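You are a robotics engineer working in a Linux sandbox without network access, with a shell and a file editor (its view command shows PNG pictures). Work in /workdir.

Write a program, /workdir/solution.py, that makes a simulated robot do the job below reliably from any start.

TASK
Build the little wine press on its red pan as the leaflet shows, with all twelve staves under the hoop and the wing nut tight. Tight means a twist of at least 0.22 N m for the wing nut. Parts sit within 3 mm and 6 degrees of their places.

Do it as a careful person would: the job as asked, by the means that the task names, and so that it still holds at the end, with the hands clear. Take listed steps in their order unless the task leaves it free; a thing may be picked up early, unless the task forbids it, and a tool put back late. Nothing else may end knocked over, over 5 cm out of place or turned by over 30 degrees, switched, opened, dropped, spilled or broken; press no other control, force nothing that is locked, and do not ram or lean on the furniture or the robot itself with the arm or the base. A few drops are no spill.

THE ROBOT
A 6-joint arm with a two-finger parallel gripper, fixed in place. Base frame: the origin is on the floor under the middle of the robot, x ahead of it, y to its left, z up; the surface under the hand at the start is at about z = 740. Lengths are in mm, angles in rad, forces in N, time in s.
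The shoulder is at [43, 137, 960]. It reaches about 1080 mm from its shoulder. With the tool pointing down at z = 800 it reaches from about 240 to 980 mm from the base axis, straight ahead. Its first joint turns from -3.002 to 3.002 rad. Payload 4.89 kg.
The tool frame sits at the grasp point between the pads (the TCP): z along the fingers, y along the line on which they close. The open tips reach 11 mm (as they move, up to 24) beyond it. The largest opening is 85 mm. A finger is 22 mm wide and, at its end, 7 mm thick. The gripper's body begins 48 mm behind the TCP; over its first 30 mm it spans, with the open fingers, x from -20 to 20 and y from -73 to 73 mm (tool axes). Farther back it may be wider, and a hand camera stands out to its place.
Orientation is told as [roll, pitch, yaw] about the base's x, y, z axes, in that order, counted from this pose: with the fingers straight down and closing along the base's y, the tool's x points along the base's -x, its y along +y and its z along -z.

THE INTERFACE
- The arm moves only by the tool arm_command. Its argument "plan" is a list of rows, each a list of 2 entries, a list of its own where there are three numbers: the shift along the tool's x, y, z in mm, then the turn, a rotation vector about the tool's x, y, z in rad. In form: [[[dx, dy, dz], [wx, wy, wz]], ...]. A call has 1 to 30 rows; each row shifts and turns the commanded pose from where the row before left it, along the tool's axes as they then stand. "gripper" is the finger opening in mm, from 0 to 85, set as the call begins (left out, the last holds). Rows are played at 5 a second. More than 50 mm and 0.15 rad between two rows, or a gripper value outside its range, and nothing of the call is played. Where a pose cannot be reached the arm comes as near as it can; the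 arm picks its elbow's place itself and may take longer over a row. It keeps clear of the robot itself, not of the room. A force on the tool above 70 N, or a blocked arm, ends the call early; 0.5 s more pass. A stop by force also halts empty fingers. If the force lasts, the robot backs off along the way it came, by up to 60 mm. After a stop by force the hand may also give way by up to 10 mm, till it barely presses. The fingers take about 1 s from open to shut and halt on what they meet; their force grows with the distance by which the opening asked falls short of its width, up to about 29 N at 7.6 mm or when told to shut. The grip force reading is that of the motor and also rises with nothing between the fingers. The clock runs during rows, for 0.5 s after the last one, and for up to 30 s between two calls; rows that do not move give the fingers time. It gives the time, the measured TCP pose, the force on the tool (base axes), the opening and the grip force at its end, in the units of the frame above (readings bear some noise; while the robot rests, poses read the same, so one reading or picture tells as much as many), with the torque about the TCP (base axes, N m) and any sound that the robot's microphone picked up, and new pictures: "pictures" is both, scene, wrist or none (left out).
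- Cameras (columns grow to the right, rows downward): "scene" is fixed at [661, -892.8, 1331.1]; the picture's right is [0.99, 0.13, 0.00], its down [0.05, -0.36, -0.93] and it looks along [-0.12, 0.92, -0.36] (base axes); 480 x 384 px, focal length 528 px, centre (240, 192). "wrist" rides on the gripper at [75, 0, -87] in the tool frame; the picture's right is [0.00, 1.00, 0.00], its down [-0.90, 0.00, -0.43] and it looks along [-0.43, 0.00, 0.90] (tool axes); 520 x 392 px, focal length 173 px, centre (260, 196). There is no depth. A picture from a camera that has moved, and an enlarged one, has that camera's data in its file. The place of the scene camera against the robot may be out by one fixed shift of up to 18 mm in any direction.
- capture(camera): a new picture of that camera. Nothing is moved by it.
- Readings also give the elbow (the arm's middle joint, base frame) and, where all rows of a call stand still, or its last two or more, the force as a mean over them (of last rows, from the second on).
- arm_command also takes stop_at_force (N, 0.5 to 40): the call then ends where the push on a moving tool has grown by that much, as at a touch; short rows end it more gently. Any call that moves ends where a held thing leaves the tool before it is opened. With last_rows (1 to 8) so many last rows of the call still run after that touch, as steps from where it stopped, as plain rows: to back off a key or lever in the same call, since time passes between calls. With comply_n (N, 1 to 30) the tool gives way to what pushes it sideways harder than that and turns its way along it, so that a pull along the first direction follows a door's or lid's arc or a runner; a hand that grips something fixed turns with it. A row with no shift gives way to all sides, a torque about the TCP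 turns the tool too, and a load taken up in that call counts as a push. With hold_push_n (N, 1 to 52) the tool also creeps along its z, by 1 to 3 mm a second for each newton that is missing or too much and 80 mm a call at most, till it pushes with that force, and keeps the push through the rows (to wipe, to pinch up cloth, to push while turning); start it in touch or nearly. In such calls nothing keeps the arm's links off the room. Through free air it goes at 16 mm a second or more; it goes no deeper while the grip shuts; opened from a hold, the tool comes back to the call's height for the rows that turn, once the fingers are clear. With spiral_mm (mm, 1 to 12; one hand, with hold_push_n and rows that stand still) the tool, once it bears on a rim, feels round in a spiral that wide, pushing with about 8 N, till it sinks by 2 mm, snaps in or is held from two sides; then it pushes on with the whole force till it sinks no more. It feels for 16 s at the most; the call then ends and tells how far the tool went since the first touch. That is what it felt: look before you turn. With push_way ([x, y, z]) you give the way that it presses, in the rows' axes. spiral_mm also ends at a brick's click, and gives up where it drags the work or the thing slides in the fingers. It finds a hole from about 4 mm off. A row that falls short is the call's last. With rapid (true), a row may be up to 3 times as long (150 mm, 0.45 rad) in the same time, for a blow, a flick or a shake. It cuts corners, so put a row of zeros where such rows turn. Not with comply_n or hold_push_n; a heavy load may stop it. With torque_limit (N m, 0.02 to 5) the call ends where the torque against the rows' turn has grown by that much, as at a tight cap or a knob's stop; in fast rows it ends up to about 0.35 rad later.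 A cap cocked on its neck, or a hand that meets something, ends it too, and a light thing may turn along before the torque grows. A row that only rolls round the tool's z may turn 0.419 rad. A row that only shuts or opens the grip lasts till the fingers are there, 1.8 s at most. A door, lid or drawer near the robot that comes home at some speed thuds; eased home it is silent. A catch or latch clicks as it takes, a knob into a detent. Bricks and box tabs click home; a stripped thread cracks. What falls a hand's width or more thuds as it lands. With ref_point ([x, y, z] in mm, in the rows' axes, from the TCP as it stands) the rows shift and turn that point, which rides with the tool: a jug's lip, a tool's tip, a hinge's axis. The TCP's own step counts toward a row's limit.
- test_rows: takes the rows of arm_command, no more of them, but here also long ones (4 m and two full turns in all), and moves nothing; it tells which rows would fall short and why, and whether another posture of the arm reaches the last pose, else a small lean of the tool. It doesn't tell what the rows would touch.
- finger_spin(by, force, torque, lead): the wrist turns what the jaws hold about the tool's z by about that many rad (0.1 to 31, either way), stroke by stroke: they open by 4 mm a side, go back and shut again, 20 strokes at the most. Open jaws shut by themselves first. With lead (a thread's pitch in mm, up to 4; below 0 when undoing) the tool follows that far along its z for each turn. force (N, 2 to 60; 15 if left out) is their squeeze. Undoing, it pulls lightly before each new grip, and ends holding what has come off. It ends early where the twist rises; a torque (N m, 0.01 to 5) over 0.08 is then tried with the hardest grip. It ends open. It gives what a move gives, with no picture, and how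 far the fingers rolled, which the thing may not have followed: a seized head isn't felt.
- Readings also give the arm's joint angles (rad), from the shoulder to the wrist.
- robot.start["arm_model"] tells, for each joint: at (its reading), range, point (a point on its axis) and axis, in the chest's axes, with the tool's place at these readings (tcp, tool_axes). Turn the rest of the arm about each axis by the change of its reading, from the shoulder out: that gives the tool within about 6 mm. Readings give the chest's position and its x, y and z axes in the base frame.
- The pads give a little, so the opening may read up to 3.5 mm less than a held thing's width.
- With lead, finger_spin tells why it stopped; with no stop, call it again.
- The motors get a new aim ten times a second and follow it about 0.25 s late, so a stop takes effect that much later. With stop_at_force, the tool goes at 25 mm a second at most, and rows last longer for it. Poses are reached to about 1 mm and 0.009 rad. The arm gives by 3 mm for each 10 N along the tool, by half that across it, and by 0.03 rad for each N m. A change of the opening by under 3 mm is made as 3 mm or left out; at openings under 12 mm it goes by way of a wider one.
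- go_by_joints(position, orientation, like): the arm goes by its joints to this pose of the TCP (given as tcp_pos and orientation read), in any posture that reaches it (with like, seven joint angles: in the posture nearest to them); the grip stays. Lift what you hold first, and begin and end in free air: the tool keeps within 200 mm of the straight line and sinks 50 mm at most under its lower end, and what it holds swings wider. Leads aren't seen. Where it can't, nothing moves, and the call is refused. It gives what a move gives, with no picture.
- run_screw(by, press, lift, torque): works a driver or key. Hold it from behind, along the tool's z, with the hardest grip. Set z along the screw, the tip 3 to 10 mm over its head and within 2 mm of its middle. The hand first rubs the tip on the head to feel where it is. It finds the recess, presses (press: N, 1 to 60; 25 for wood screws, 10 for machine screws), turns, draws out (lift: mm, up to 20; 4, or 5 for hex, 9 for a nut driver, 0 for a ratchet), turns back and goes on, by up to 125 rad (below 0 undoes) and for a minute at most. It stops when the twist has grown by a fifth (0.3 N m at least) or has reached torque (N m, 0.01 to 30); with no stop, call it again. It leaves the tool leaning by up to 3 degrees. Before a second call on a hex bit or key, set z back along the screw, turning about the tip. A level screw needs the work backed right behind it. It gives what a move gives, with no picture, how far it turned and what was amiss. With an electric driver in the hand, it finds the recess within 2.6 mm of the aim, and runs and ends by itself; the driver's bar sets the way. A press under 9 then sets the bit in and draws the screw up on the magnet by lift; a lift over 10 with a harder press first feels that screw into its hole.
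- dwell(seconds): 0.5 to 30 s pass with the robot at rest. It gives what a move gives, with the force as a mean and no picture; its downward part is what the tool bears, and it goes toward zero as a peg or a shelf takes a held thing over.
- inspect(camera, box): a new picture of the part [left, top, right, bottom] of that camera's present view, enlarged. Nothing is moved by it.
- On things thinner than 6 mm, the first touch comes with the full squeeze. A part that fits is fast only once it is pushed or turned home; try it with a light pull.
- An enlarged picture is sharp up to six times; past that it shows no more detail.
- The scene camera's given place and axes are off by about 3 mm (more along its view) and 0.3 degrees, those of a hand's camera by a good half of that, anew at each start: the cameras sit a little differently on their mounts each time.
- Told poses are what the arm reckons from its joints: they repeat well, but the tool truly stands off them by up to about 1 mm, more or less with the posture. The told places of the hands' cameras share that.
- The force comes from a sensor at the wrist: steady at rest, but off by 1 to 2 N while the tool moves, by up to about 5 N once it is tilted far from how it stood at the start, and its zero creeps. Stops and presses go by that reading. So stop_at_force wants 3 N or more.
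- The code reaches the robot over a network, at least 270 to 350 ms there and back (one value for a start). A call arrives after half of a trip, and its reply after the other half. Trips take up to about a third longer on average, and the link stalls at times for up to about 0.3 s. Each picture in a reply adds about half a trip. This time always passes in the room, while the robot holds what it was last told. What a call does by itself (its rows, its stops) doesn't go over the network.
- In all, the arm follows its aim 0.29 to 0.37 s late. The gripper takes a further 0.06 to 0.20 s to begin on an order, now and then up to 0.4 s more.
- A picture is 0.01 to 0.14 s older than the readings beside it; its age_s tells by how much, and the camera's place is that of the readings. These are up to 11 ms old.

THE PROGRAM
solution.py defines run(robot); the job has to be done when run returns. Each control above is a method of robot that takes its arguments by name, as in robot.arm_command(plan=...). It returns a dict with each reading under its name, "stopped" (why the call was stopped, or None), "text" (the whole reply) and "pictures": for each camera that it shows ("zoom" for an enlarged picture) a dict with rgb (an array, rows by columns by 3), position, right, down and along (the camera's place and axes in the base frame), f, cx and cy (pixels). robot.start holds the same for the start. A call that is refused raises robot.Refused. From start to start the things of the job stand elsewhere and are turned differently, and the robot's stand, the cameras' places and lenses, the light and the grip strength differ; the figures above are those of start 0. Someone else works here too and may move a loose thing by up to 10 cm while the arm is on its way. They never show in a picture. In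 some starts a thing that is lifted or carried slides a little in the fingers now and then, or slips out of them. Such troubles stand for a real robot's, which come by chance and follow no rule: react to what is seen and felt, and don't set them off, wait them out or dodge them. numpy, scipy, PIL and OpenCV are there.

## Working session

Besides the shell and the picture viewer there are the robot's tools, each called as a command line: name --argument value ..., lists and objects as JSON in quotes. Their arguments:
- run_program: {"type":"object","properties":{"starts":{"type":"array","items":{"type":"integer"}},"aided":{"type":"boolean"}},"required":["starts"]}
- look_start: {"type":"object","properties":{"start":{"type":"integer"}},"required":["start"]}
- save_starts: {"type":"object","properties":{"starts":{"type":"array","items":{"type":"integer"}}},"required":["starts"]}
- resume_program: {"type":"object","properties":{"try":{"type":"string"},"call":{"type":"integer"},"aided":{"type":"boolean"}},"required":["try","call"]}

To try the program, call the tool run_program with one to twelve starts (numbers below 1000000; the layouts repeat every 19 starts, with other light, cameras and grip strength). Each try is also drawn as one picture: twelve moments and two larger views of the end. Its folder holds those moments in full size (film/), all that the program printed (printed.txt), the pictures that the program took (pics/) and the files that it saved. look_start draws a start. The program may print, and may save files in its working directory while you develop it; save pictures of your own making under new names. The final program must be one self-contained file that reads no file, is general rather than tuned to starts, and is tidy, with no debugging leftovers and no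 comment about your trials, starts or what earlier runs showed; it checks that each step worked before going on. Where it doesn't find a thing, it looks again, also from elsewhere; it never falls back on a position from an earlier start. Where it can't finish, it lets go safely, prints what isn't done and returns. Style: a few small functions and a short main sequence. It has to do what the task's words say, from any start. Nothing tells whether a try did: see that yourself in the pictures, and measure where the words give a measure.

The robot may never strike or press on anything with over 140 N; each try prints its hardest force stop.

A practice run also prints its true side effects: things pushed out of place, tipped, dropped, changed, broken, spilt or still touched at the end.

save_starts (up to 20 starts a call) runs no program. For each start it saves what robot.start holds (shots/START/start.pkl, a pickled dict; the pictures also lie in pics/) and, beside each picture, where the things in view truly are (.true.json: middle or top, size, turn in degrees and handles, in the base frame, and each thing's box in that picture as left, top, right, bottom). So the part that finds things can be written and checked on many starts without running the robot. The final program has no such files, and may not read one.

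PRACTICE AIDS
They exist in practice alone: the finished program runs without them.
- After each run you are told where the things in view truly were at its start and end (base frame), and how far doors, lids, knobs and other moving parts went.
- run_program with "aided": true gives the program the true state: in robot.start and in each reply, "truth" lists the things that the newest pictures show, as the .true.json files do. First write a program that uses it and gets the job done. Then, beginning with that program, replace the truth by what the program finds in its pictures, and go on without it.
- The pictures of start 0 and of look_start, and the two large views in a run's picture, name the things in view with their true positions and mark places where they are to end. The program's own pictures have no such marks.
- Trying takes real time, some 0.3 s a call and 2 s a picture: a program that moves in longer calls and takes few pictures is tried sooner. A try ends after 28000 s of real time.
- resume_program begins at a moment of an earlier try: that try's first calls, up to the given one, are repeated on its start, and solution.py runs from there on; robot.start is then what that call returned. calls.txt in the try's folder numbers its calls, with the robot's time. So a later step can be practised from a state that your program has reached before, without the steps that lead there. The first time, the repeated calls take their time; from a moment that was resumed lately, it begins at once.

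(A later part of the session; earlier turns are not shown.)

View /workdir/runs/018_start39/film.png

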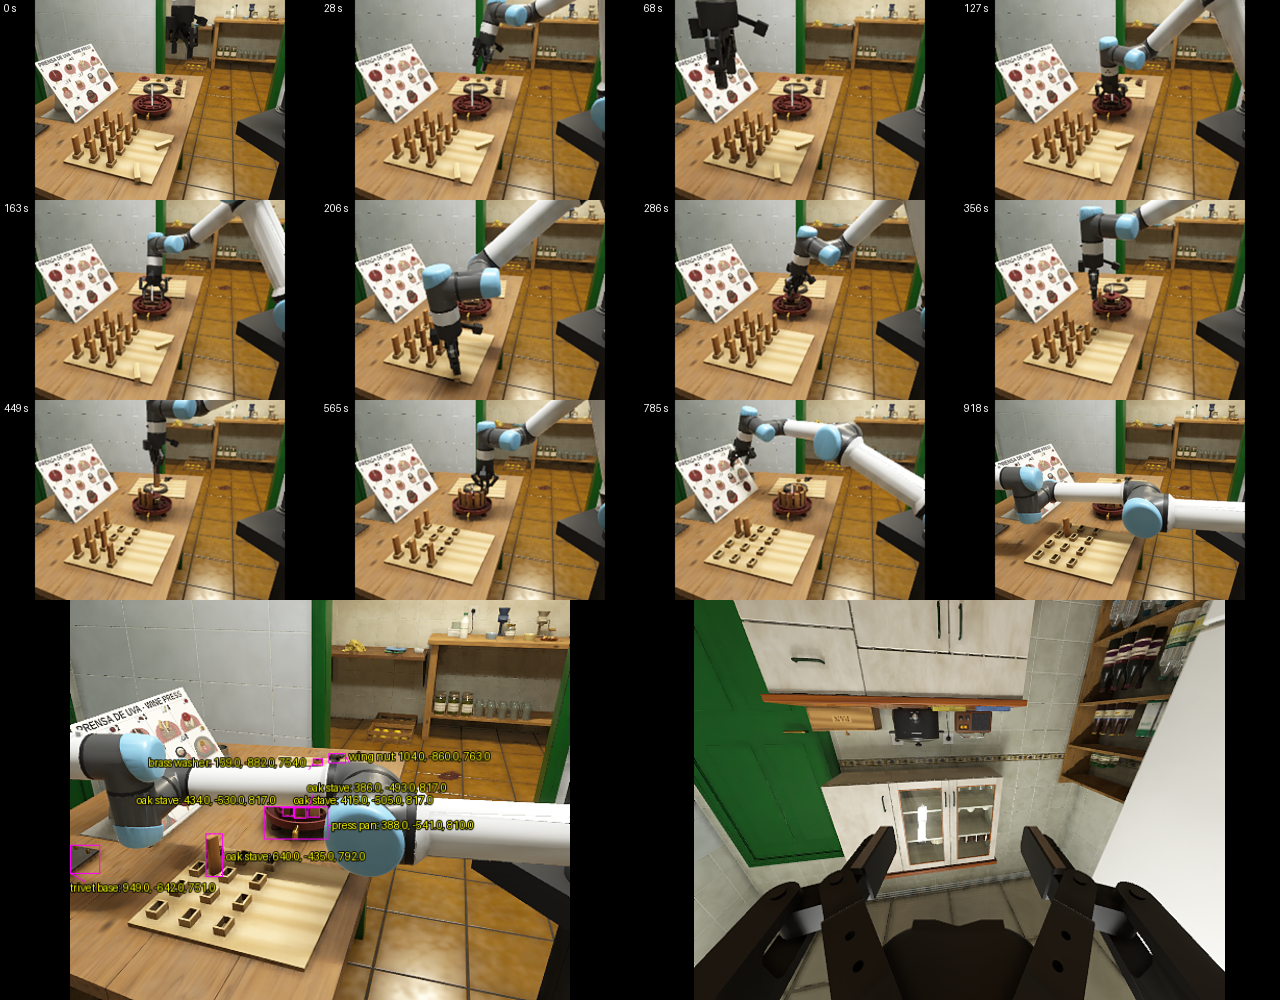

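```bash
cd /workdir && wc -l src/*.py dev/*.py && cat src/a_geo.py src/b_parts.py
```

```text
  187 src/a_geo.py
  118 src/b_parts.py
  152 src/c_fit.py
   67 src/d_find.py
  167 src/e_arm.py
   56 src/f_pan.py
  109 src/g_bench.py
   68 src/h_plan.py
  260 src/i_work.py
   51 dev/base0.py
   29 dev/dims.py
   14 dev/inhand.py
   52 dev/lib.py
    6 dev/mkres.py
   15 dev/mont.py
    3 dev/show.py
   13 dev/t_survey.py
   37 dev/viz.py
   11 dev/x_a.py
   21 dev/x_nut.py
    6 dev/x_r.py
   15 dev/x_state.py
   13 dev/x_survey.py
 1470 total
"""Builds the little wine press: half-moon boards, blocks, plate, staves, hoop, washer, wing nut.

Every part is found by matching a model of its edges to pictures of the hand's camera. A grasp is
chosen that is in reach and clear of the other things both where the part lies and where it goes;
a part that lies wrongly is first stood upright. Lengths are in mm, poses are 4 x 4 matrices.
"""
import functools
import itertools

import cv2
import numpy as np
from scipy import ndimage
from scipy.spatial.transform import Rotation

UP = np.array([0.0, 0.0, 1.0])


class Stuck(Exception):
    """The job cannot go on."""


class Mishap(Exception):
    """A part is not where it was thought to be, so the step begins anew."""


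# ---------------------------------------------------------------- poses

def pose(shift=(0, 0, 0), turn=(0, 0, 0)):
    """A pose from a shift and a rotation vector."""
    T = np.eye(4)
    T[:3, :3] = cv2.Rodrigues(np.array(turn, float))[0]
    T[:3, 3] = shift
    return T


def flat(x, y, z, yaw=0.0):
    return pose((x, y, z), (0, 0, yaw))


def inv(T):
    return np.linalg.inv(T)


def apply(T, points):
    return np.asarray(points, float) @ T[:3, :3].T + T[:3, 3]


def moved(T, shift=(0, 0, 0), turn=(0, 0, 0)):
    """T shifted, and turned about its own origin, along the base's axes."""
    out = pose(T[:3, 3] + shift, turn)
    out[:3, :3] = out[:3, :3] @ T[:3, :3]
    return out


def turn_of(T):
    return Rotation.from_matrix(T[:3, :3]).as_rotvec()


def yaw_of(T):
    return np.arctan2(T[1, 0], T[0, 0])


def norm(v):
    return np.linalg.norm(v, axis=-1)


def unit(v):
    return v / np.maximum(norm(v), 1e-9)[..., None]


def angle(a, b):
    return np.arccos(np.clip(unit(a) @ unit(b), -1, 1))


def wrap(a):
    return (a + np.pi) % (2 * np.pi) - np.pi


# ---------------------------------------------------------------- shapes

def circle(radius, corners=36, phase=0.0):
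    a = phase + np.arange(corners) * 2 * np.pi / corners
    return radius * np.c_[np.cos(a), np.sin(a)]


def rect(x0, x1, y0, y1):
    return np.array([[x0, y0], [x1, y0], [x1, y1], [x0, y1]], float)


def at_height(outline, z):
    return np.c_[outline, np.full(len(outline), float(z))]


class Solid:
    """A convex prism over an outline; it may taper upward, have a round bore, and have chamfered edges."""

    def __init__(self, outline, z0, z1, taper=1.0, bore=0.0, chamfer=0.0):
        self.low, self.high = at_height(outline, z0), at_height(outline * taper, z1)
        self.bore, self.chamfer = bore, chamfer
        sides = unit(np.cross(np.roll(self.low, -1, 0) - self.low, self.high - self.low))
        self.normals = np.vstack([sides, UP, -UP])
        self.offsets = np.r_[np.sum(sides * self.low, 1), z1, -z0]

    def edges(self):
        """Each edge as its two ends and the normals of the faces that meet in it."""
        n = len(self.low)
        for i in range(n):
            j, side = (i + 1) % n, self.normals[i]
            yield self.low[i], self.low[j], side, -UP
            yield self.high[i], self.high[j], side, UP
            yield self.low[j], self.high[j], side, self.normals[j]
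        if self.bore:
            yield from loop_edges(at_height(circle(self.bore, 24), self.high[0, 2]), UP)
            yield from loop_edges(at_height(circle(self.bore, 24), self.low[0, 2]), -UP)

    def holds(self, points):
        inside = np.all(points @ self.normals.T < self.offsets, -1)
        return inside & (norm(points[..., :2]) >= self.bore)

    def hides(self, points, eye):
        """Which points the solid hides from the eye."""
        way = eye - points
        room, rate = self.offsets - 0.4 - points @ self.normals.T, way @ self.normals.T
        t = room / np.where(np.abs(rate) < 1e-9, 1e-9, rate)
        enter, leave = np.where(rate < 0, t, 0).max(1), np.where(rate >= 0, t, 1).min(1)
        hidden = np.maximum(enter, 0) < np.minimum(leave, 1)
        if self.bore:
            widest = np.maximum(*(norm((points + way * s[:, None])[:, :2]) for s in (enter, leave)))
            hidden &= widest > self.bore + 0.4
        return hidden


def box(x0, x1, y0, y1, z0, z1, chamfer=0.0):
    return Solid(rect(x0, x1, y0, y1), z0, z1, chamfer=chamfer)


def loop_edges(corners, normal):
    for a, b in zip(corners, np.roll(corners, -1, 0)):
        yield a, b, normal, normal


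class Shape:
    """Solids and lines drawn on level faces, with points spread along all their edges."""

    def __init__(self, solids, lines=(), step=2.5):
        self.solids = solids
        edges = [(*e, s.chamfer) for s in solids for e in s.edges()] + [(*e, 0) for c in lines for e in loop_edges(c, UP)]
        samples = []
        for a, b, first, second, chamfer in edges:
            length = norm(b - a) - 2 * chamfer
            count = max(1, int(round(length / step)))
            for t in chamfer + length * (np.arange(count) + 0.5) / count:
                samples.append([a + unit(b - a) * t, unit(b - a), first, second, [chamfer] * 3])
        samples = np.array(samples)
        points, first, second = samples[:, 0], samples[:, 2], samples[:, 3]
        bend = np.sum(first * second, 1)
        filled = sum(self.holds(points + 0.2 * (i * first + j * second)) for i in (-1, 1) for j in (-1, 1))
        keep = (bend > 0.9) | (filled % 2 == 1)
        self.points, self.tangents, self.first, self.second, self.chamfer = samples[keep].transpose(1, 0, 2)
        self.sharp = ((bend < 0.9) | (bend > 0.99999))[keep]
        self.low, self.high = self.points.min(0), self.points.max(0)
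        self.middle, self.radius = (self.low + self.high) / 2, norm(self.high - self.low) / 2

    def holds(self, points):
        return np.any([s.holds(points) for s in self.solids], 0)

    def hides(self, points, eye):
        return np.any([s.hides(points, eye) for s in self.solids], 0)

    def outline(self, eye):
        """Indices of the edge points that show from the eye."""
        first, second = (np.sum(n * (eye - self.points), 1) > 0 for n in (self.first, self.second))
        shown = np.flatnonzero(np.where(self.sharp, first | second, first != second))
        return shown[~self.hides(self.points[shown], eye)]

    def seen_from(self, eye, shown):
        """Where these edge points appear, given the chamfers, and how surely."""
        points, first, second, chamfer = (a[shown] for a in (self.points, self.first, self.second, self.chamfer))
        facing = [np.sum(n * unit(eye - points), 1)[:, None] for n in (first, second)]
        crease = np.minimum(*facing) > 0
        front, back = np.where(facing[0] > facing[1], first, second), np.where(facing[0] > facing[1], second, first)
        inward = np.where(crease, (first + second) / 2, np.where(sum(facing) > 0, front, back))
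        return points - chamfer * inward, 1 / (1 + chamfer[:, :1] * crease)


def spread_round(middle, radius):
    return middle + radius * np.vstack([np.eye(3), -np.eye(3)])


# ---------------------------------------------------------------- the kit

FLOOR, POCKET_TOP, SPINDLE_TOP, POCKET_RADIUS = 35.0, 50.0, 141.0, 60.0
BOARD_THICKNESS = 10.0


def pan_shape():
    walls = [at_height(circle(r / np.cos(np.pi / 12), 12, np.pi / 12), POCKET_TOP) for r in (50.7, 69.75)]
    pocket = at_height(rect(POCKET_RADIUS - 6.6, POCKET_RADIUS + 6.6, -12.6, 12.6), POCKET_TOP)
    pockets = [apply(flat(0, 0, 0, k * np.pi / 6), pocket) for k in range(12)]
    spindle = [Solid(circle(6, 24), FLOOR, SPINDLE_TOP - 1), Solid(circle(6, 24), SPINDLE_TOP - 1, SPINDLE_TOP, 5 / 6)]
    return Shape(spindle, walls + pockets + [at_height(circle(95.5, 72), POCKET_TOP - 0.5)])


def moon_shape():
    start = np.arcsin(8 / 49)
    a = np.linspace(start, np.pi - start, 21)
    ear = np.array([[8.1, 3], [48.9, 3], [49 * np.cos(start), 8], [8.1, 8]])
    return Shape([Solid(49 * np.c_[np.cos(a), np.sin(a)], 0, 14), Solid(ear, 0, 14), Solid((ear * [-1, 1])[::-1], 0, 14),
                  box(-35.8, 35.8, 16.3, 32, 14, 27.8), box(-16.7, 16.7, 16.3, 32, 27.8, 31.8)])


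PAN = pan_shape()
PAN_BODY = Shape([Solid(circle(97), 0, FLOOR), Solid(circle(97), FLOOR, POCKET_TOP, bore=90), box(-6, 6, -128, -95, 0, 40),
                  Solid(circle(71), FLOOR, POCKET_TOP, bore=51), Solid(circle(6), FLOOR, SPINDLE_TOP)], step=9)
RIB_AND_SPOUT = Shape([box(-4.5, 4.5, -125, -98, 30, 36)], [at_height(rect(s, s + 38, -1.5, 1.5), FLOOR + 7) for s in (-47, 9)])
BOARD = Shape([box(-158, 158, -134, 134, 0, BOARD_THICKNESS)], step=4)
SOCKET = Shape([box(-11, 11, -17, 17, -42.5, -26.5)], [at_height(rect(-7, 7, -13, 13), -26.5)])
RACK_PLACES = [(x, y) for x in (-4, 61, 126) for y in (-97.5, -32.5, 32.5, 97.5)]
RACK = Shape([solid for x, y in RACK_PLACES for solid in (box(x - 6, x + 6, y - 12, y + 12, 26, 95, 1.5),
                                                          box(x - 11, x + 11, y - 17, y + 17, 10, 26))], step=6)


def fingertip(gap):
    """How far the tips reach beyond the TCP at this opening."""
    return np.sqrt(57.5 ** 2 - (gap / 2 - 5.5) ** 2) - 33.3


class Grip:
    """The tool's pose in a part's frame, the width that it closes on, and how little it is liked."""

    def __init__(self, tool, width, cost):
        self.tool, self.width, self.cost = tool, width, cost


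def grips(points, up, across, width, bite, leans, cost=0.0):
    """Grips from the side `up` that close along `across`, lean about that line, and reach `bite` mm below a point."""
    found, up = [], np.array(up, float)
    for (rank, point), side, lean in itertools.product(enumerate(points), (1, -1), np.radians(leans)):
        y = side * unit(np.array(across, float))
        T = pose(point - up * (bite - 11 * abs(np.sin(lean))))
        T[:3, :3] = np.c_[np.cross(y, -up), y, -up]
        found.append(Grip(T @ pose(turn=(0, lean, 0)) @ pose((0, 0, -fingertip(width))), width, cost + 0.1 * rank + abs(lean)))
    return found


class Kind:
    """A sort of part.

    `tint` tests its colour, given as red, green and blue over the table's; `twins` are the turns that leave it
    alike; `rests` are the ways it can lie other than upright, as a tip about x after a turn about z, in degrees.
    """

    def __init__(self, name, shape, tint, twins, grips, rests):
        self.name, self.shape, self.tint, self.twins = name, shape, tint, twins
        self.grips = sorted(grips, key=lambda grip: grip.cost)
        self.rests = [pose(turn=(tip, 0, 0)) @ flat(0, 0, 0, turn) for tip, turn in np.radians([(0, 0), *rests])]

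    def lying(self, grounds, rests):
        """All the poses in which the part can lie in these ways on these grounds, with its middle over the origin."""
        poses = []
        for rest in rests:
            alike = sum((rest @ twin @ inv(rest))[2, 2] > 0.99 for twin in self.twins)
            size = norm(apply(rest, self.shape.points - self.shape.middle)[:, :2]).max()
            yaws = np.arange(0, 2 * np.pi / alike, 6 / size) if alike < 12 else [0]
            poses += [T for ground in grounds for T in resting(self.shape, rest, ground, yaws)]
        return poses


def spins(count):
    return [flat(0, 0, 0, 2 * np.pi * k / count) for k in range(count)]


def both(first, second):
    return [a @ b for a in first for b in second]


X, Y, Z = np.eye(3)
OVER = [np.eye(4), pose(turn=(np.pi, 0, 0))]
LEANS = (0, 8, -8, 16, -16, 24, -24, 32, -32)
STEEP = (*LEANS, 40, -40, 48, -48, 56, -56)
ALONG_STAVE = [(0, 0, z) for z in (25, 12, 0)]

MOON = Kind("half-moon board", moon_shape(), lambda r, g, b: g < 1.15, spins(1),
            grips([(0, 25.5, 22)], Z, X, 72, 5, STEEP) + grips([(x, 24.2, 22) for x in (-24, 24)], Z, Y, 16, 5, LEANS, 0.5),
            [(90, 0), (145, 0), (210, 0)])
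BLOCK = Kind("pale block", Shape([box(-9, 9, -33, 33, -9, 9, 1)]), lambda r, g, b: g > 1.03,
             both(OVER, [pose(turn=(0, k * np.pi / 2, 0)) for k in range(4)]),
             grips([(0, 0, 0)], Z, Y, 66, 5, LEANS) + grips([(0, y, 0) for y in (0, 12, 24)], Z, X, 18, 3, STEEP, 0.5),
             [(90, 0)])
PLATE = Kind("red plate", Shape([Solid(circle(37.8, 48), 0, 7, bore=6.7), Solid(circle(15), 7, 21, bore=6.7)]),
             lambda r, g, b: r > 1.1 * g, spins(24), grips([(0, 0, 14)], Z, Y, 30, 5, LEANS), [(150, 0)])
STAVE = Kind("oak stave", Shape([box(-6, 6, -12, 12, -42.5, 42.5, 1.5)]), lambda r, g, b: g < 1.12 * r and b < 1.35 * r,
             both(OVER, spins(2)), grips([(0, 0, 34)], Z, X, 12, 12, LEANS) + grips([(0, 0, 34)], Z, Y, 24, 7, LEANS, 0.3)
             + grips(ALONG_STAVE, X, Y, 24, 3.5, STEEP, 1) + grips(ALONG_STAVE, Y, X, 12, 7, STEEP, 1),
             [(90, 90), (90, 0)])
HOOP = Kind("hoop", Shape([Solid(circle(74.9, 72), 0, 16.5, 71.4 / 74.9, bore=53)]), lambda r, g, b: r < 0.95 * min(b, 1),
            spins(24), grips([(0, 63.5, 10)], Z, Y, 21, 7, LEANS), [(180, 0)])
WASHER = Kind("brass washer", Shape([Solid(circle(16), -4.5, 4.5, bore=6.7)], step=1.5), lambda r, g, b: True,
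              both(OVER, spins(24)), grips([(0, 0, 0)], Z, Y, 32, 2.5, LEANS), [(90, 0)])
NUT = Kind("wing nut", Shape([Solid(circle(13), 0, 26, bore=6.5), box(12, 28.8, -4.2, 4.2, 11.8, 31.7),
                              box(-28.8, -12, -4.2, 4.2, 11.8, 31.7)], step=1.5), lambda r, g, b: r < 0.95 * min(b, 1),
           spins(2), grips([(0, 0, 22)], Z, X, 58, 8, LEANS)
           + [g for s in (0.28, -0.28) for g in grips([(0, 0, 16)], (s, 0.96, 0), (0.96, -s, 0), 57, 11, STEEP, 1)],
           [(90, 16), (90, -16), (180, 0)])
KIT = {HOOP: 1, MOON: 2, PLATE: 1, NUT: 1, WASHER: 1, BLOCK: 2, STAVE: 12}
```

```bash
cd /workdir && cat src/c_fit.py src/d_find.py
```

```text
# ---------------------------------------------------------------- fitting models to pictures

class View:
    """A picture of the hand's camera, with the pose of the camera and the things that block its sight."""

    def __init__(self, picture, mount, hand=None):
        self.told = np.eye(4)
        axes = np.array([picture[k] for k in ("right", "down", "along")], float).T
        self.told[:3, :3] = Rotation.from_matrix(axes).as_matrix()
        self.told[:3, 3] = picture["position"]
        self.camera = self.told @ mount
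        self.f, self.centre = picture["f"], np.array([picture["cx"], picture["cy"]]) - 0.5
        self.image = cv2.GaussianBlur(np.float32(picture["rgb"]), (0, 0), 0.8)
        self.blockers = [hand] if hand else []
        self.open = np.ones(self.image.shape[:2], np.float32)
        for solid in hand[0].solids if hand else []:
            corners = self.project(apply(hand[1], np.vstack([solid.low, solid.high])))[0]
            cv2.fillConvexPoly(self.open, cv2.convexHull(np.int32(np.clip(corners, -2e4, 2e4))), 0)

    def project(self, points):
        """Pixels and depths of points."""
        local = (points - self.camera[:3, 3]) @ self.camera[:3, :3]
        depth = np.maximum(local[..., 2], 1.0)
        return self.centre + self.f * local[..., :2] / depth[..., None], depth

    def covers(self, pixels, border=2):
        return np.all((pixels > border) & (pixels < np.array(self.image.shape[1::-1]) - 1 - border), -1)

    def colours(self, pixels, image=None):
        x, y = np.float32(pixels[..., 0]), np.float32(pixels[..., 1])
        return cv2.remap(self.image if image is None else image, x, y, cv2.INTER_LINEAR, borderMode=cv2.BORDER_REPLICATE)

    def shows(self, points, blockers=()):
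        """Which points lie in the picture with nothing known in front of them."""
        seen, eye = self.covers(self.project(points)[0], 4), self.camera[:3, 3]
        for shape, T in [*self.blockers, *blockers]:
            way, to_middle = unit(points - eye), apply(T, shape.middle) - eye
            near = np.flatnonzero(seen & (norm(np.cross(way, to_middle)) < shape.radius + 2))
            if len(near):
                back = inv(T)
                seen[near] = ~shape.hides(apply(back, points[near]), apply(back, eye))
        return seen


def visible_edges(shape, T, view, blockers):
    shown = shape.outline(apply(inv(T), view.camera[:3, 3]))
    return shown[view.shows(apply(T, shape.points[shown]), blockers)]


def edge_peaks(points, tangents, view, reach):
    """Looks across each model edge for picture edges: the way across, and their offsets (mm) and strengths."""
    pixels, depth = view.project(points)
    along = unit(view.project(points + tangents)[0] - pixels)
    across, scale = along[:, ::-1] * [1, -1], (view.f / depth)[:, None]
    stride, spacing = np.maximum(0.5, reach * scale / 14), np.maximum(1.2, 0.5 * scale)
    steps = np.arange(-16, 17) * stride
    line = pixels[:, None] + steps[..., None] * across[:, None]
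    strips = [view.colours(line + (k * spacing * along)[:, None]) for k in (-2, -1, 0, 1, 2)]
    profile = np.mean(strips, 0)
    slope = norm(profile[:, 2:] - profile[:, :-2]) / (2 * stride)
    skew = norm(np.mean(strips[:2], 0) - np.mean(strips[3:], 0))[:, 1:-1] / (3 * spacing)
    contrast = (np.maximum(slope - skew, 0) / (norm(profile[:, 1:-1]) + 60))[:, 1:-1]
    strength = contrast ** 2 / (contrast ** 2 + 0.008 ** 2) * np.clip(1 + 0.1 * np.log(contrast / 0.06 + 1e-3), 0, 1)
    strength *= (slope[:, 1:-1] >= slope[:, 2:]) & (slope[:, 1:-1] >= slope[:, :-2])
    best = np.argsort(-strength, 1)[:, :4]
    a, b, c = (np.take_along_axis(slope, best + k, 1) for k in range(3))
    offsets = (best - 14 + np.clip((a - c) / np.minimum(2 * (a - 2 * b + c), -1e-6), -0.5, 0.5)) * stride
    return across, offsets / scale, np.take_along_axis(strength, best, 1)


def edge_rows(shape, T, view, blockers, reach, frame):
    """How each edge moves with a small move of the frame or the camera, what lies near it, a pixel's size, its weight."""
    shown = visible_edges(shape, T, view, blockers)
    if len(shown) < 5:
        return None
    points, sure = shape.seen_from(apply(inv(T), view.camera[:3, 3]), shown)
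    points, tangents = apply(T, points), shape.tangents[shown] @ T[:3, :3].T
    across, offsets, strengths = edge_peaks(points, tangents, view, reach)
    local = apply(inv(view.camera), points)
    push = np.c_[across, -np.sum(across * local[:, :2], 1) / local[:, 2]]
    framed = push @ view.camera[:3, :3].T @ frame[:3, :3]
    rows = np.c_[framed, np.cross(apply(inv(frame), points), framed), -push, -np.cross(local, push)]
    lengths = norm(np.cross(tangents, unit(points - view.camera[:3, 3])))
    return rows * sure, offsets * sure, strengths, local[:, 2:] / view.f, lengths * sure[:, 0]


def best_step(rows, offsets, strengths, pixel, lengths, spread, drift, steps, width):
    """Refines the trial steps by weighted least squares. Gives the best, and the share of the edges that it matches."""
    prior, products = np.diag(1 / spread ** 2), (rows[:, :, None] * rows[:, None]).reshape(len(rows), -1)
    for slack in np.geomspace(width, 0.4, 7):
        miss = offsets - (steps @ rows.T)[..., None]
        belief = strengths * np.exp(-0.5 * (miss / np.maximum(slack, 0.6 * pixel)) ** 2)
        weight = lengths[:, None] * belief / (belief.sum(-1, keepdims=True) + 0.3)
        pull = np.sum(weight * miss, -1) @ rows - (drift + steps) @ prior
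        steps = steps + np.linalg.solve((weight.sum(-1) @ products).reshape(-1, *prior.shape) + prior, pull[..., None])[..., 0]
    matched = belief.max(-1) @ lengths
    best = np.argmax(matched - np.sum(((drift + steps) / spread) ** 2, 1))
    return steps[best], matched[best] / (lengths.sum() + 3)


FREE = (30, 30, 30, 0.7, 0.7, 0.7)
UPRIGHT = (30, 30, 3, 1e-4, 1e-4, 0.7)
SETTLED = (5, 5, 5, 0.25, 0.25, 0.3)
RACKED = (3, 3, 0.5, 0.02, 0.02, 0.025)
LEVEL = (30, 30, 0.05, 1e-4, 1e-4, 0.7)
FIXED = (1e-5,) * 6
SEAT = (2, 2, 3, 0.004, 0.004, 0.004)


def fit(shape, T, views, blockers=(), spread=FREE, reach=5.0, trials=24, frame=None):
    """Moves the shape onto the edges in the pictures. Gives its pose and the share of its edges that match.

    `spread` tells how far it may shift and turn, along the axes of `frame` or else about its middle; six more
    values let the camera's seat on the hand move too.
    """
    frame = pose(apply(T, shape.middle)) if frame is None else frame
    spread, drift, share = np.array(spread, float), np.zeros(len(spread)), 0.0
    levers = norm(np.cross(apply(inv(frame) @ T, shape.points)[:, None], np.eye(3))).max(0)
    scatter = np.minimum(spread, 0.4 * reach / np.resize(np.r_[1, 1, 1, levers], len(spread)))
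    steps = np.random.default_rng(0).normal(size=(trials, len(spread))) * scatter * (np.arange(trials) > 0)[:, None]
    for reach in (reach, min(reach, 2.5), min(reach, 1.5)):
        found = [edges for edges in (edge_rows(shape, T, view, blockers, reach, frame) for view in views) if edges]
        if not found:
            return T, 0.0
        rows, *peaks = (np.concatenate(part) for part in zip(*found))
        step, share = best_step(rows[:, :len(spread)], *peaks, spread, drift, steps, max(0.4, reach / 4))
        T, drift, steps = frame @ pose(step[:3], step[3:6]) @ inv(frame) @ T, drift + step, steps[:1]
        frame = frame @ pose(step[:3])
        for view in views if len(step) > 6 else ():
            view.camera = view.camera @ pose(step[6:9], step[9:])
    return T, share


def share_of(shape, T, views, blockers=()):
    """The share of the shape's edges that the pictures show at this pose."""
    return fit(shape, T, views, blockers, FIXED, 1.5, 1)[1]


def colour_of(shape, T, views, blockers=()):
    """The median colour of the shape's faces, just inside their edges."""
    found = [np.zeros((0, 3))]
    for view in views:
        shown = visible_edges(shape, T, view, blockers)
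        points, first, second = (a[shown[shape.sharp[shown]]] for a in (shape.points, shape.first, shape.second))
        way = unit(apply(inv(T), view.camera[:3, 3]) - points)
        inner = np.vstack([(points - 3 * b)[(np.sum(a * way, 1) > 0.4) & (np.sum(a * b, 1) < 0.9)]
                           for a, b in ((first, second), (second, first))])
        if len(inner):
            found.append(view.colours(view.project(apply(T, inner))[0][None])[0])
    return np.median(np.vstack(found), 0) if len(found) > 1 else np.zeros(3)


# ---------------------------------------------------------------- searching for things

class EdgeMap:
    """The edges that several pictures agree on, in level layers over a patch of the table."""

    def __init__(self, views, low, high, cell):
        self.views, self.low, self.cell, self.layers = views, np.array(low, float), cell, {}
        x, y = (np.arange(a, b, cell) for a, b in zip(low, high))
        self.grid = np.stack(np.meshgrid(x, y), -1)
        self.pitch = 2 * cell

    def layer(self, level):
        """Edge directions at one height, as complex numbers of twice the angle and of size 0 to 1."""
        if level not in self.layers:
            points = np.dstack([self.grid, np.full(self.grid.shape[:2], level * self.pitch)])
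            total, count = 0.0, 0.0
            for view in self.views:
                pixels = view.project(points)[0]
                seen = view.covers(pixels) & (view.colours(pixels, view.open) > 0.5)
                image = np.log(view.colours(pixels) + 25)
                gx, gy = (cv2.Sobel(image, cv2.CV_32F, *d, scale=1 / 8) for d in ((1, 0), (0, 1)))
                cos, sin, power = (cv2.GaussianBlur(np.sum(a, 2), (0, 0), 0.7) for a in (gx * gx - gy * gy, 2 * gx * gy, gx * gx + gy * gy))
                strongest = cv2.dilate(power, np.ones((3, 3)))
                total = total + seen * (cos + 1j * sin) / (0.5 * power + 0.5 * strongest + 0.015 ** 2)
                count = count + seen
            self.layers[level] = np.complex64(total / np.maximum(count, 1.3))
        return self.layers[level]

    def score(self, points, tangents):
        """For each cell, how well these edges match with the origin over it."""
        margin = int(np.abs(points[:, :2]).max() / self.cell) + 2
        rows, columns = self.grid.shape[:2]
        total = np.zeros((rows + 2 * margin, columns + 2 * margin), np.complex64)
        phases = np.complex64(-np.exp(-2j * np.arctan2(tangents[:, 1], tangents[:, 0])))
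        for (x, y), z, phase in zip(margin - np.int32(np.round(points[:, :2] / self.cell)), points[:, 2], phases):
            total[y:y + rows, x:x + columns] += self.layer(int(round(z / self.pitch))) * phase
        return total.real[margin:-margin, margin:-margin] / (len(points) + 3)

    def search(self, shape, poses, count):
        """The best places for a shape that takes one of these turns and heights, as (score, pose)."""
        best, which = np.full(self.grid.shape[:2], -1.0), np.zeros(self.grid.shape[:2], int)
        for k, T in enumerate(poses):
            score = self.score(*top_edges(shape, T))
            which[score > best] = k
            best = np.maximum(best, score)
        peaks = np.argwhere(best == ndimage.maximum_filter(best, int(14 / self.cell) | 1))
        peaks = sorted(map(tuple, peaks), key=lambda cell: -best[cell])[:count]
        return [(best[cell], moved(poses[which[cell]], (*self.grid[cell], 0))) for cell in peaks]


def top_edges(shape, T, most=70):
    """Points and directions of the edges that show from straight above."""
    up = T[2, :3]
    shown = shape.outline(shape.middle + 1e4 * up)
    facing = np.maximum(shape.first[shown] @ up, shape.second[shown] @ up) > 0.3
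    shown = shown[(facing | ~shape.sharp[shown]) & (np.abs(shape.tangents[shown] @ up) < 0.6)]
    shown = shown[np.unique(np.linspace(0, len(shown) - 1, most).astype(int))]
    return apply(T, shape.points[shown]), shape.tangents[shown] @ T[:3, :3].T


def resting(shape, rest, ground, yaws):
    """Poses with the shape's middle over the origin, lying in this way on the ground."""
    middle = apply(rest, shape.middle)
    lying = moved(rest, (-middle[0], -middle[1], ground - apply(rest, shape.points)[:, 2].min()))
    return [flat(0, 0, 0, yaw) @ lying for yaw in yaws]
```

```bash
cd /workdir && cat src/e_arm.py src/f_pan.py
```

```text
# ---------------------------------------------------------------- the arm

DOWN = np.diag([-1.0, 1.0, -1.0, 1.0])
CAMERA = np.array([75.0, 0.0, -87.0])
OPEN = 85.0
SCATTER = np.diag(np.repeat([0.4, 0.003], 3) ** 2)


def hand_boxes(gap):
    """The hand as boxes (x0, x1, y0, y1, z0, z1) in the tool frame; the last three lie behind the camera's sight."""
    tip, y = fingertip(gap), gap / 2
    finger = [(-11, 11, y, y + 7.5, tip - 38, tip), (-8, 8, y, y + 13, tip - 38, tip - 8),
              (-14, 14, y + 1, y + 22, tip - 50, tip - 36), (-20, 20, y + 1, y + 32, -70, tip - 44)]
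    mirrored = [(x0, x1, -y1, -y0, z0, z1) for x0, x1, y0, y1, z0, z1 in finger]
    return np.array(finger + mirrored + [(-20, 20, -73, 73, -80, -48), (-64, 38, -75, 75, -125, -78),
                                         (-43, 43, -43, 43, -240, -100), (38, 100, -16, 16, -130, -79)], float)


@functools.lru_cache(None)
def hand_shape(gap):
    return Shape([box(*b) for b in hand_boxes(gap)[:-3]], step=50)


class Reach:
    """Where the arm's joints stand for a pose of the tool, with the elbow up."""

    def __init__(self, start):
        model = start["arm_model"]
        points, side = np.array(model["point"]) + start["chest position"], np.array(model["axis"][1])
        self.shoulder = points[0]
        self.upper, self.fore = (norm(np.cross(points[b] - points[a], side)) for a, b in ((1, 3), (3, 4)))
        self.offset = (points[5] - points[0]) @ side
        self.wrist = abs((points[6] - points[5]) @ np.array(model["axis"][5]))
        self.tool = (np.array(model["tcp"]) + start["chest position"] - points[5]) @ np.array(model["tool_axes"][2])

    def wrist_axes(self, position, way):
        """The wrist's middle, the direction of the elbow's axis, and that of the wrist's second axis."""
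        middle = position - self.tool * way
        x, y = (middle - self.shoulder)[:2]
        heading = np.arctan2(y, x) - np.arcsin(min(1.0, self.offset / np.hypot(x, y)))
        side = np.array([-np.sin(heading), np.cos(heading), 0])
        return middle, side, unit(np.cross(way, side))

    def span(self, position, way):
        middle, side, axis = self.wrist_axes(position, way)
        return middle - self.wrist * axis - self.offset * side - self.shoulder

    def roll(self, T):
        axis = self.wrist_axes(T[:3, 3], T[:3, 2])[2]
        return np.arctan2(axis @ T[:3, 1], -axis @ T[:3, 0])

    def allows(self, T):
        side = self.wrist_axes(T[:3, 3], T[:3, 2])[1]
        stretch = norm(self.span(T[:3, 3], T[:3, 2]))
        return 230 < stretch < self.upper + self.fore - 12 and abs(self.roll(T)) < 2.95 and abs(side @ T[:3, 2]) < 0.93

    def leaning(self, position, way):
        """The tool's direction, leaned outward as far as it takes to reach the position."""
        axis = np.cross(-UP, unit((position - self.shoulder) * [1, 1, 0]))
        for _ in range(80):
            if norm(self.span(position, way)) < self.upper + self.fore - 12:
                break
            way = pose(turn=0.01 * axis)[:3, :3] @ way
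        return way

    def tool_pose(self, position, way, roll):
        way = self.leaning(position, unit(way))
        x = -self.wrist_axes(position, way)[2]
        T = pose(position)
        T[:3, :3] = np.c_[x, np.cross(way, x), way]
        return T @ flat(0, 0, 0, roll)

    def links(self, T):
        """Middles of balls of 65 mm radius that hold the wrist and the forearm."""
        middle, side, axis = self.wrist_axes(T[:3, 3], T[:3, 2])
        span = self.span(T[:3, 3], T[:3, 2])
        along = (self.upper ** 2 - self.fore ** 2 + span @ span) / (2 * norm(span))
        elbow = unit(span) * along + np.cross(unit(span), side) * np.sqrt(max(0.0, self.upper ** 2 - along ** 2))
        bend = middle - self.wrist * axis
        forearm = self.shoulder + np.linspace(span, elbow, 6)
        return np.vstack([middle, (middle + bend) / 2, bend, (bend + forearm[0]) / 2, forearm])

    def between(self, A, B, step=35.0):
        """Poses on the straight way from A to B, the last one included, starting and ending softly."""
        rolls = self.roll(A), self.roll(B)
        size = max(norm(B[:3, 3] - A[:3, 3]) / step, (abs(rolls[1] - rolls[0]) + angle(A[:3, 2], B[:3, 2])) / 0.12)
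        weights = np.ones(int(np.ceil(size)) + 1)
        weights[[0, -1]] = 0.5
        shares = np.cumsum(weights) / weights.sum()
        return [self.tool_pose(*((1 - s) * a + s * b for a, b in ((A[:3, 3], B[:3, 3]), (A[:3, 2], B[:3, 2]), rolls)))
                for s in shares]


class Arm:
    """Sends poses as rows, and keeps track of where the tool is and where it is told to be."""

    def __init__(self, robot):
        self.robot, self.reach, self.mount = robot, Reach(robot.start), np.eye(4)
        self.read(robot.start)
        self.aim, self.doubt = self.at, SCATTER
        picture = robot.start["pictures"]["wrist"]
        self.camera = inv(self.at) @ View(picture, self.mount).told
        self.f, self.size = picture["f"], np.array(picture["rgb"].shape[1::-1])

    def read(self, reply):
        self.reply, self.gap, self.stopped = reply, reply["finger_gap"], reply["stopped"]
        self.at = pose(reply["tcp_pos"], Rotation.from_euler("xyz", reply["orientation"]).as_rotvec()) @ DOWN

    def send(self, poses, **options):
        steps = [inv(a) @ b for a, b in zip([self.aim] + poses, poses)]
        self.read(self.robot.arm_command(plan=[[s[:3, 3].tolist(), turn_of(s).tolist()] for s in steps], **options))
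        self.track(poses[-1])
        if self.stopped and "left the tool" in self.stopped:
            raise Mishap("the part slipped out of the fingers")

    def track(self, aim):
        """Rows are steps from a commanded pose that is never told, so a Kalman filter follows it by the readings."""
        back, miss = inv(aim) @ self.aim, inv(aim) @ self.at
        miss = np.r_[miss[:3, 3], turn_of(miss)]
        if self.stopped or norm(miss[:3]) > 4 or norm(miss[3:]) > 0.03:
            self.aim, self.doubt = self.at, SCATTER
            return
        carry = np.kron(np.eye(2), back[:3, :3])
        carry[:3, 3:] = np.cross(back[:3, 3], back[:3, :3].T).T
        doubt = carry @ self.doubt @ carry.T + 0.03 * SCATTER
        gain = doubt @ inv(doubt + SCATTER)
        self.aim, self.doubt = aim @ pose(*np.split(gain @ miss, 2)), doubt - gain @ doubt

    def follow(self, poses, **options):
        """Goes through the poses; false where the move was stopped."""
        fine, last = [], self.aim
        for T in poses:
            shift, turn = T[:3, 3] - last[:3, 3], turn_of(T @ inv(last))
            count = int(max(norm(shift) / 44, norm(turn) / 0.135)) + 1
            fine += [moved(last, shift * k / count, turn * k / count) for k in range(1, count + 1)]
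            last = T
        last = self.aim
        for rows in np.array_split(fine, (len(fine) + 28) // 29):
            self.send([last] * (last is not self.aim) + list(rows), **options)
            last = rows[-1]
            if self.stopped:
                return False
        return True

    def line(self, T, step=20.0, **options):
        count = int(norm(T[:3, 3] - self.aim[:3, 3]) / step) + 1
        shift, turn = T[:3, 3] - self.aim[:3, 3], turn_of(T @ inv(self.aim))
        return self.follow([moved(self.aim, shift * k / count, turn * k / count) for k in range(1, count + 1)], **options)

    def jaws(self, gap):
        self.send([self.aim] * 3, gripper=float(np.clip(gap, 0, OPEN)))

    def view(self, picture):
        return View(picture, self.mount, (hand_shape(round(self.gap)), self.at))

    def look(self, points=None, window=None):
        """A picture enlarged round these points, or to this window of the camera's whole view."""
        if window is None:
            local = apply(inv(self.at @ self.camera), points)
            pixels = self.size / 2 + self.f * local[:, :2] / np.maximum(local[:, 2:], 20)
            middle = np.clip((pixels.min(0) + pixels.max(0)) / 2, 0, self.size)
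            half = self.size / 2 * np.clip(np.max((np.ptp(pixels, axis=0) + 6) / self.size), 1 / 6, 1)
            middle = np.clip(middle, half, self.size - half)
            window = [*(middle - half), *(middle + half)]
        return self.view(self.robot.inspect(camera="wrist", box=[int(round(v)) for v in window])["pictures"]["zoom"])


# ---------------------------------------------------------------- the pan, and the camera's seat

TABLE, HIGH = 740.0, 360.0
AHEAD = (110, 0, 410, 226)


def around(arm, radius, azimuth, roll=0.0):
    """A pose high over the table, given round the arm's first joint."""
    x, y = arm.reach.shoulder[:2] + radius * np.array([np.cos(azimuth), np.sin(azimuth)])
    return arm.reach.tool_pose(np.array([x, y, TABLE + HIGH]), -UP, roll)


def azimuth_of(arm, T):
    x, y = (T[:3, 3] - arm.reach.shoulder)[:2]
    return np.arctan2(y, x)


def spot_pan(arm):
    """The pan's pose, but for its twelve like turns, if it shows from where the hand is."""
    whole, below = arm.look(window=(0, 0, *arm.size)), arm.at[:2, 3]
    poses = [flat(0, 0, TABLE, yaw) for yaw in np.radians(range(0, 30, 6))]
    found = [fit(PAN, T, [whole], spread=LEVEL, reach=12)
             for _, T in EdgeMap([whole], below - 550, below + 550, 3).search(PAN, poses, 8)]
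    for T, _ in sorted(found, key=lambda item: -item[1])[:2]:
        T, share = fit(PAN, T, [arm.look(apply(T, PAN.points))], spread=UPRIGHT, reach=10, trials=80)
        print("pan?", T[:3, 3].round(), round(share, 2))
        if share > 0.5:
            return T
    return None


def find_pan(arm):
    """The pan's pose: the origin under the spindle on the table, x along the rib, the spout toward -y."""
    first = azimuth_of(arm, arm.at)
    for offset in (0, 0.6, -0.6, 1.2, -1.2, 1.8, -1.8):
        if offset:
            arm.follow(arm.reach.between(arm.aim, around(arm, 600, first + offset)))
        pan = spot_pan(arm)
        if pan is None:
            continue
        arm.follow(arm.reach.between(arm.aim, around(arm, norm((pan[:3, 3] - arm.reach.shoulder)[:2]), azimuth_of(arm, pan))))
        views, top = [], apply(pan, (0, 0, POCKET_TOP))
        for roll, lean in ((0, 0), (2.4, 0), (1.2, 0.35), (0, 0.4), (-1.2, -0.3), (-2.4, 0)):
            way = arm.reach.tool_pose(top, -UP, roll) @ pose(turn=(0, lean, 0))
            arm.follow(arm.reach.between(arm.aim, way @ pose((-20, 0, -175))))
            views.append(arm.look(apply(pan, at_height(circle(128), POCKET_TOP))))
        pan, share = fit(PAN, pan, views, spread=UPRIGHT + SEAT, reach=8, trials=60)
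        turns = [pan @ turn for turn in spins(12)]
        scores = [share_of(RIB_AND_SPOUT, T, views, [(PAN, T)]) for T in turns]
        print("pan", pan[:3, 3].round(2), round(share, 2), np.sort(scores)[-3:].round(2))
        if share > 0.55:
            arm.mount = inv(views[0].told) @ views[0].camera
            return turns[np.argmax(scores)]
    raise Stuck("the pan was not found")
```

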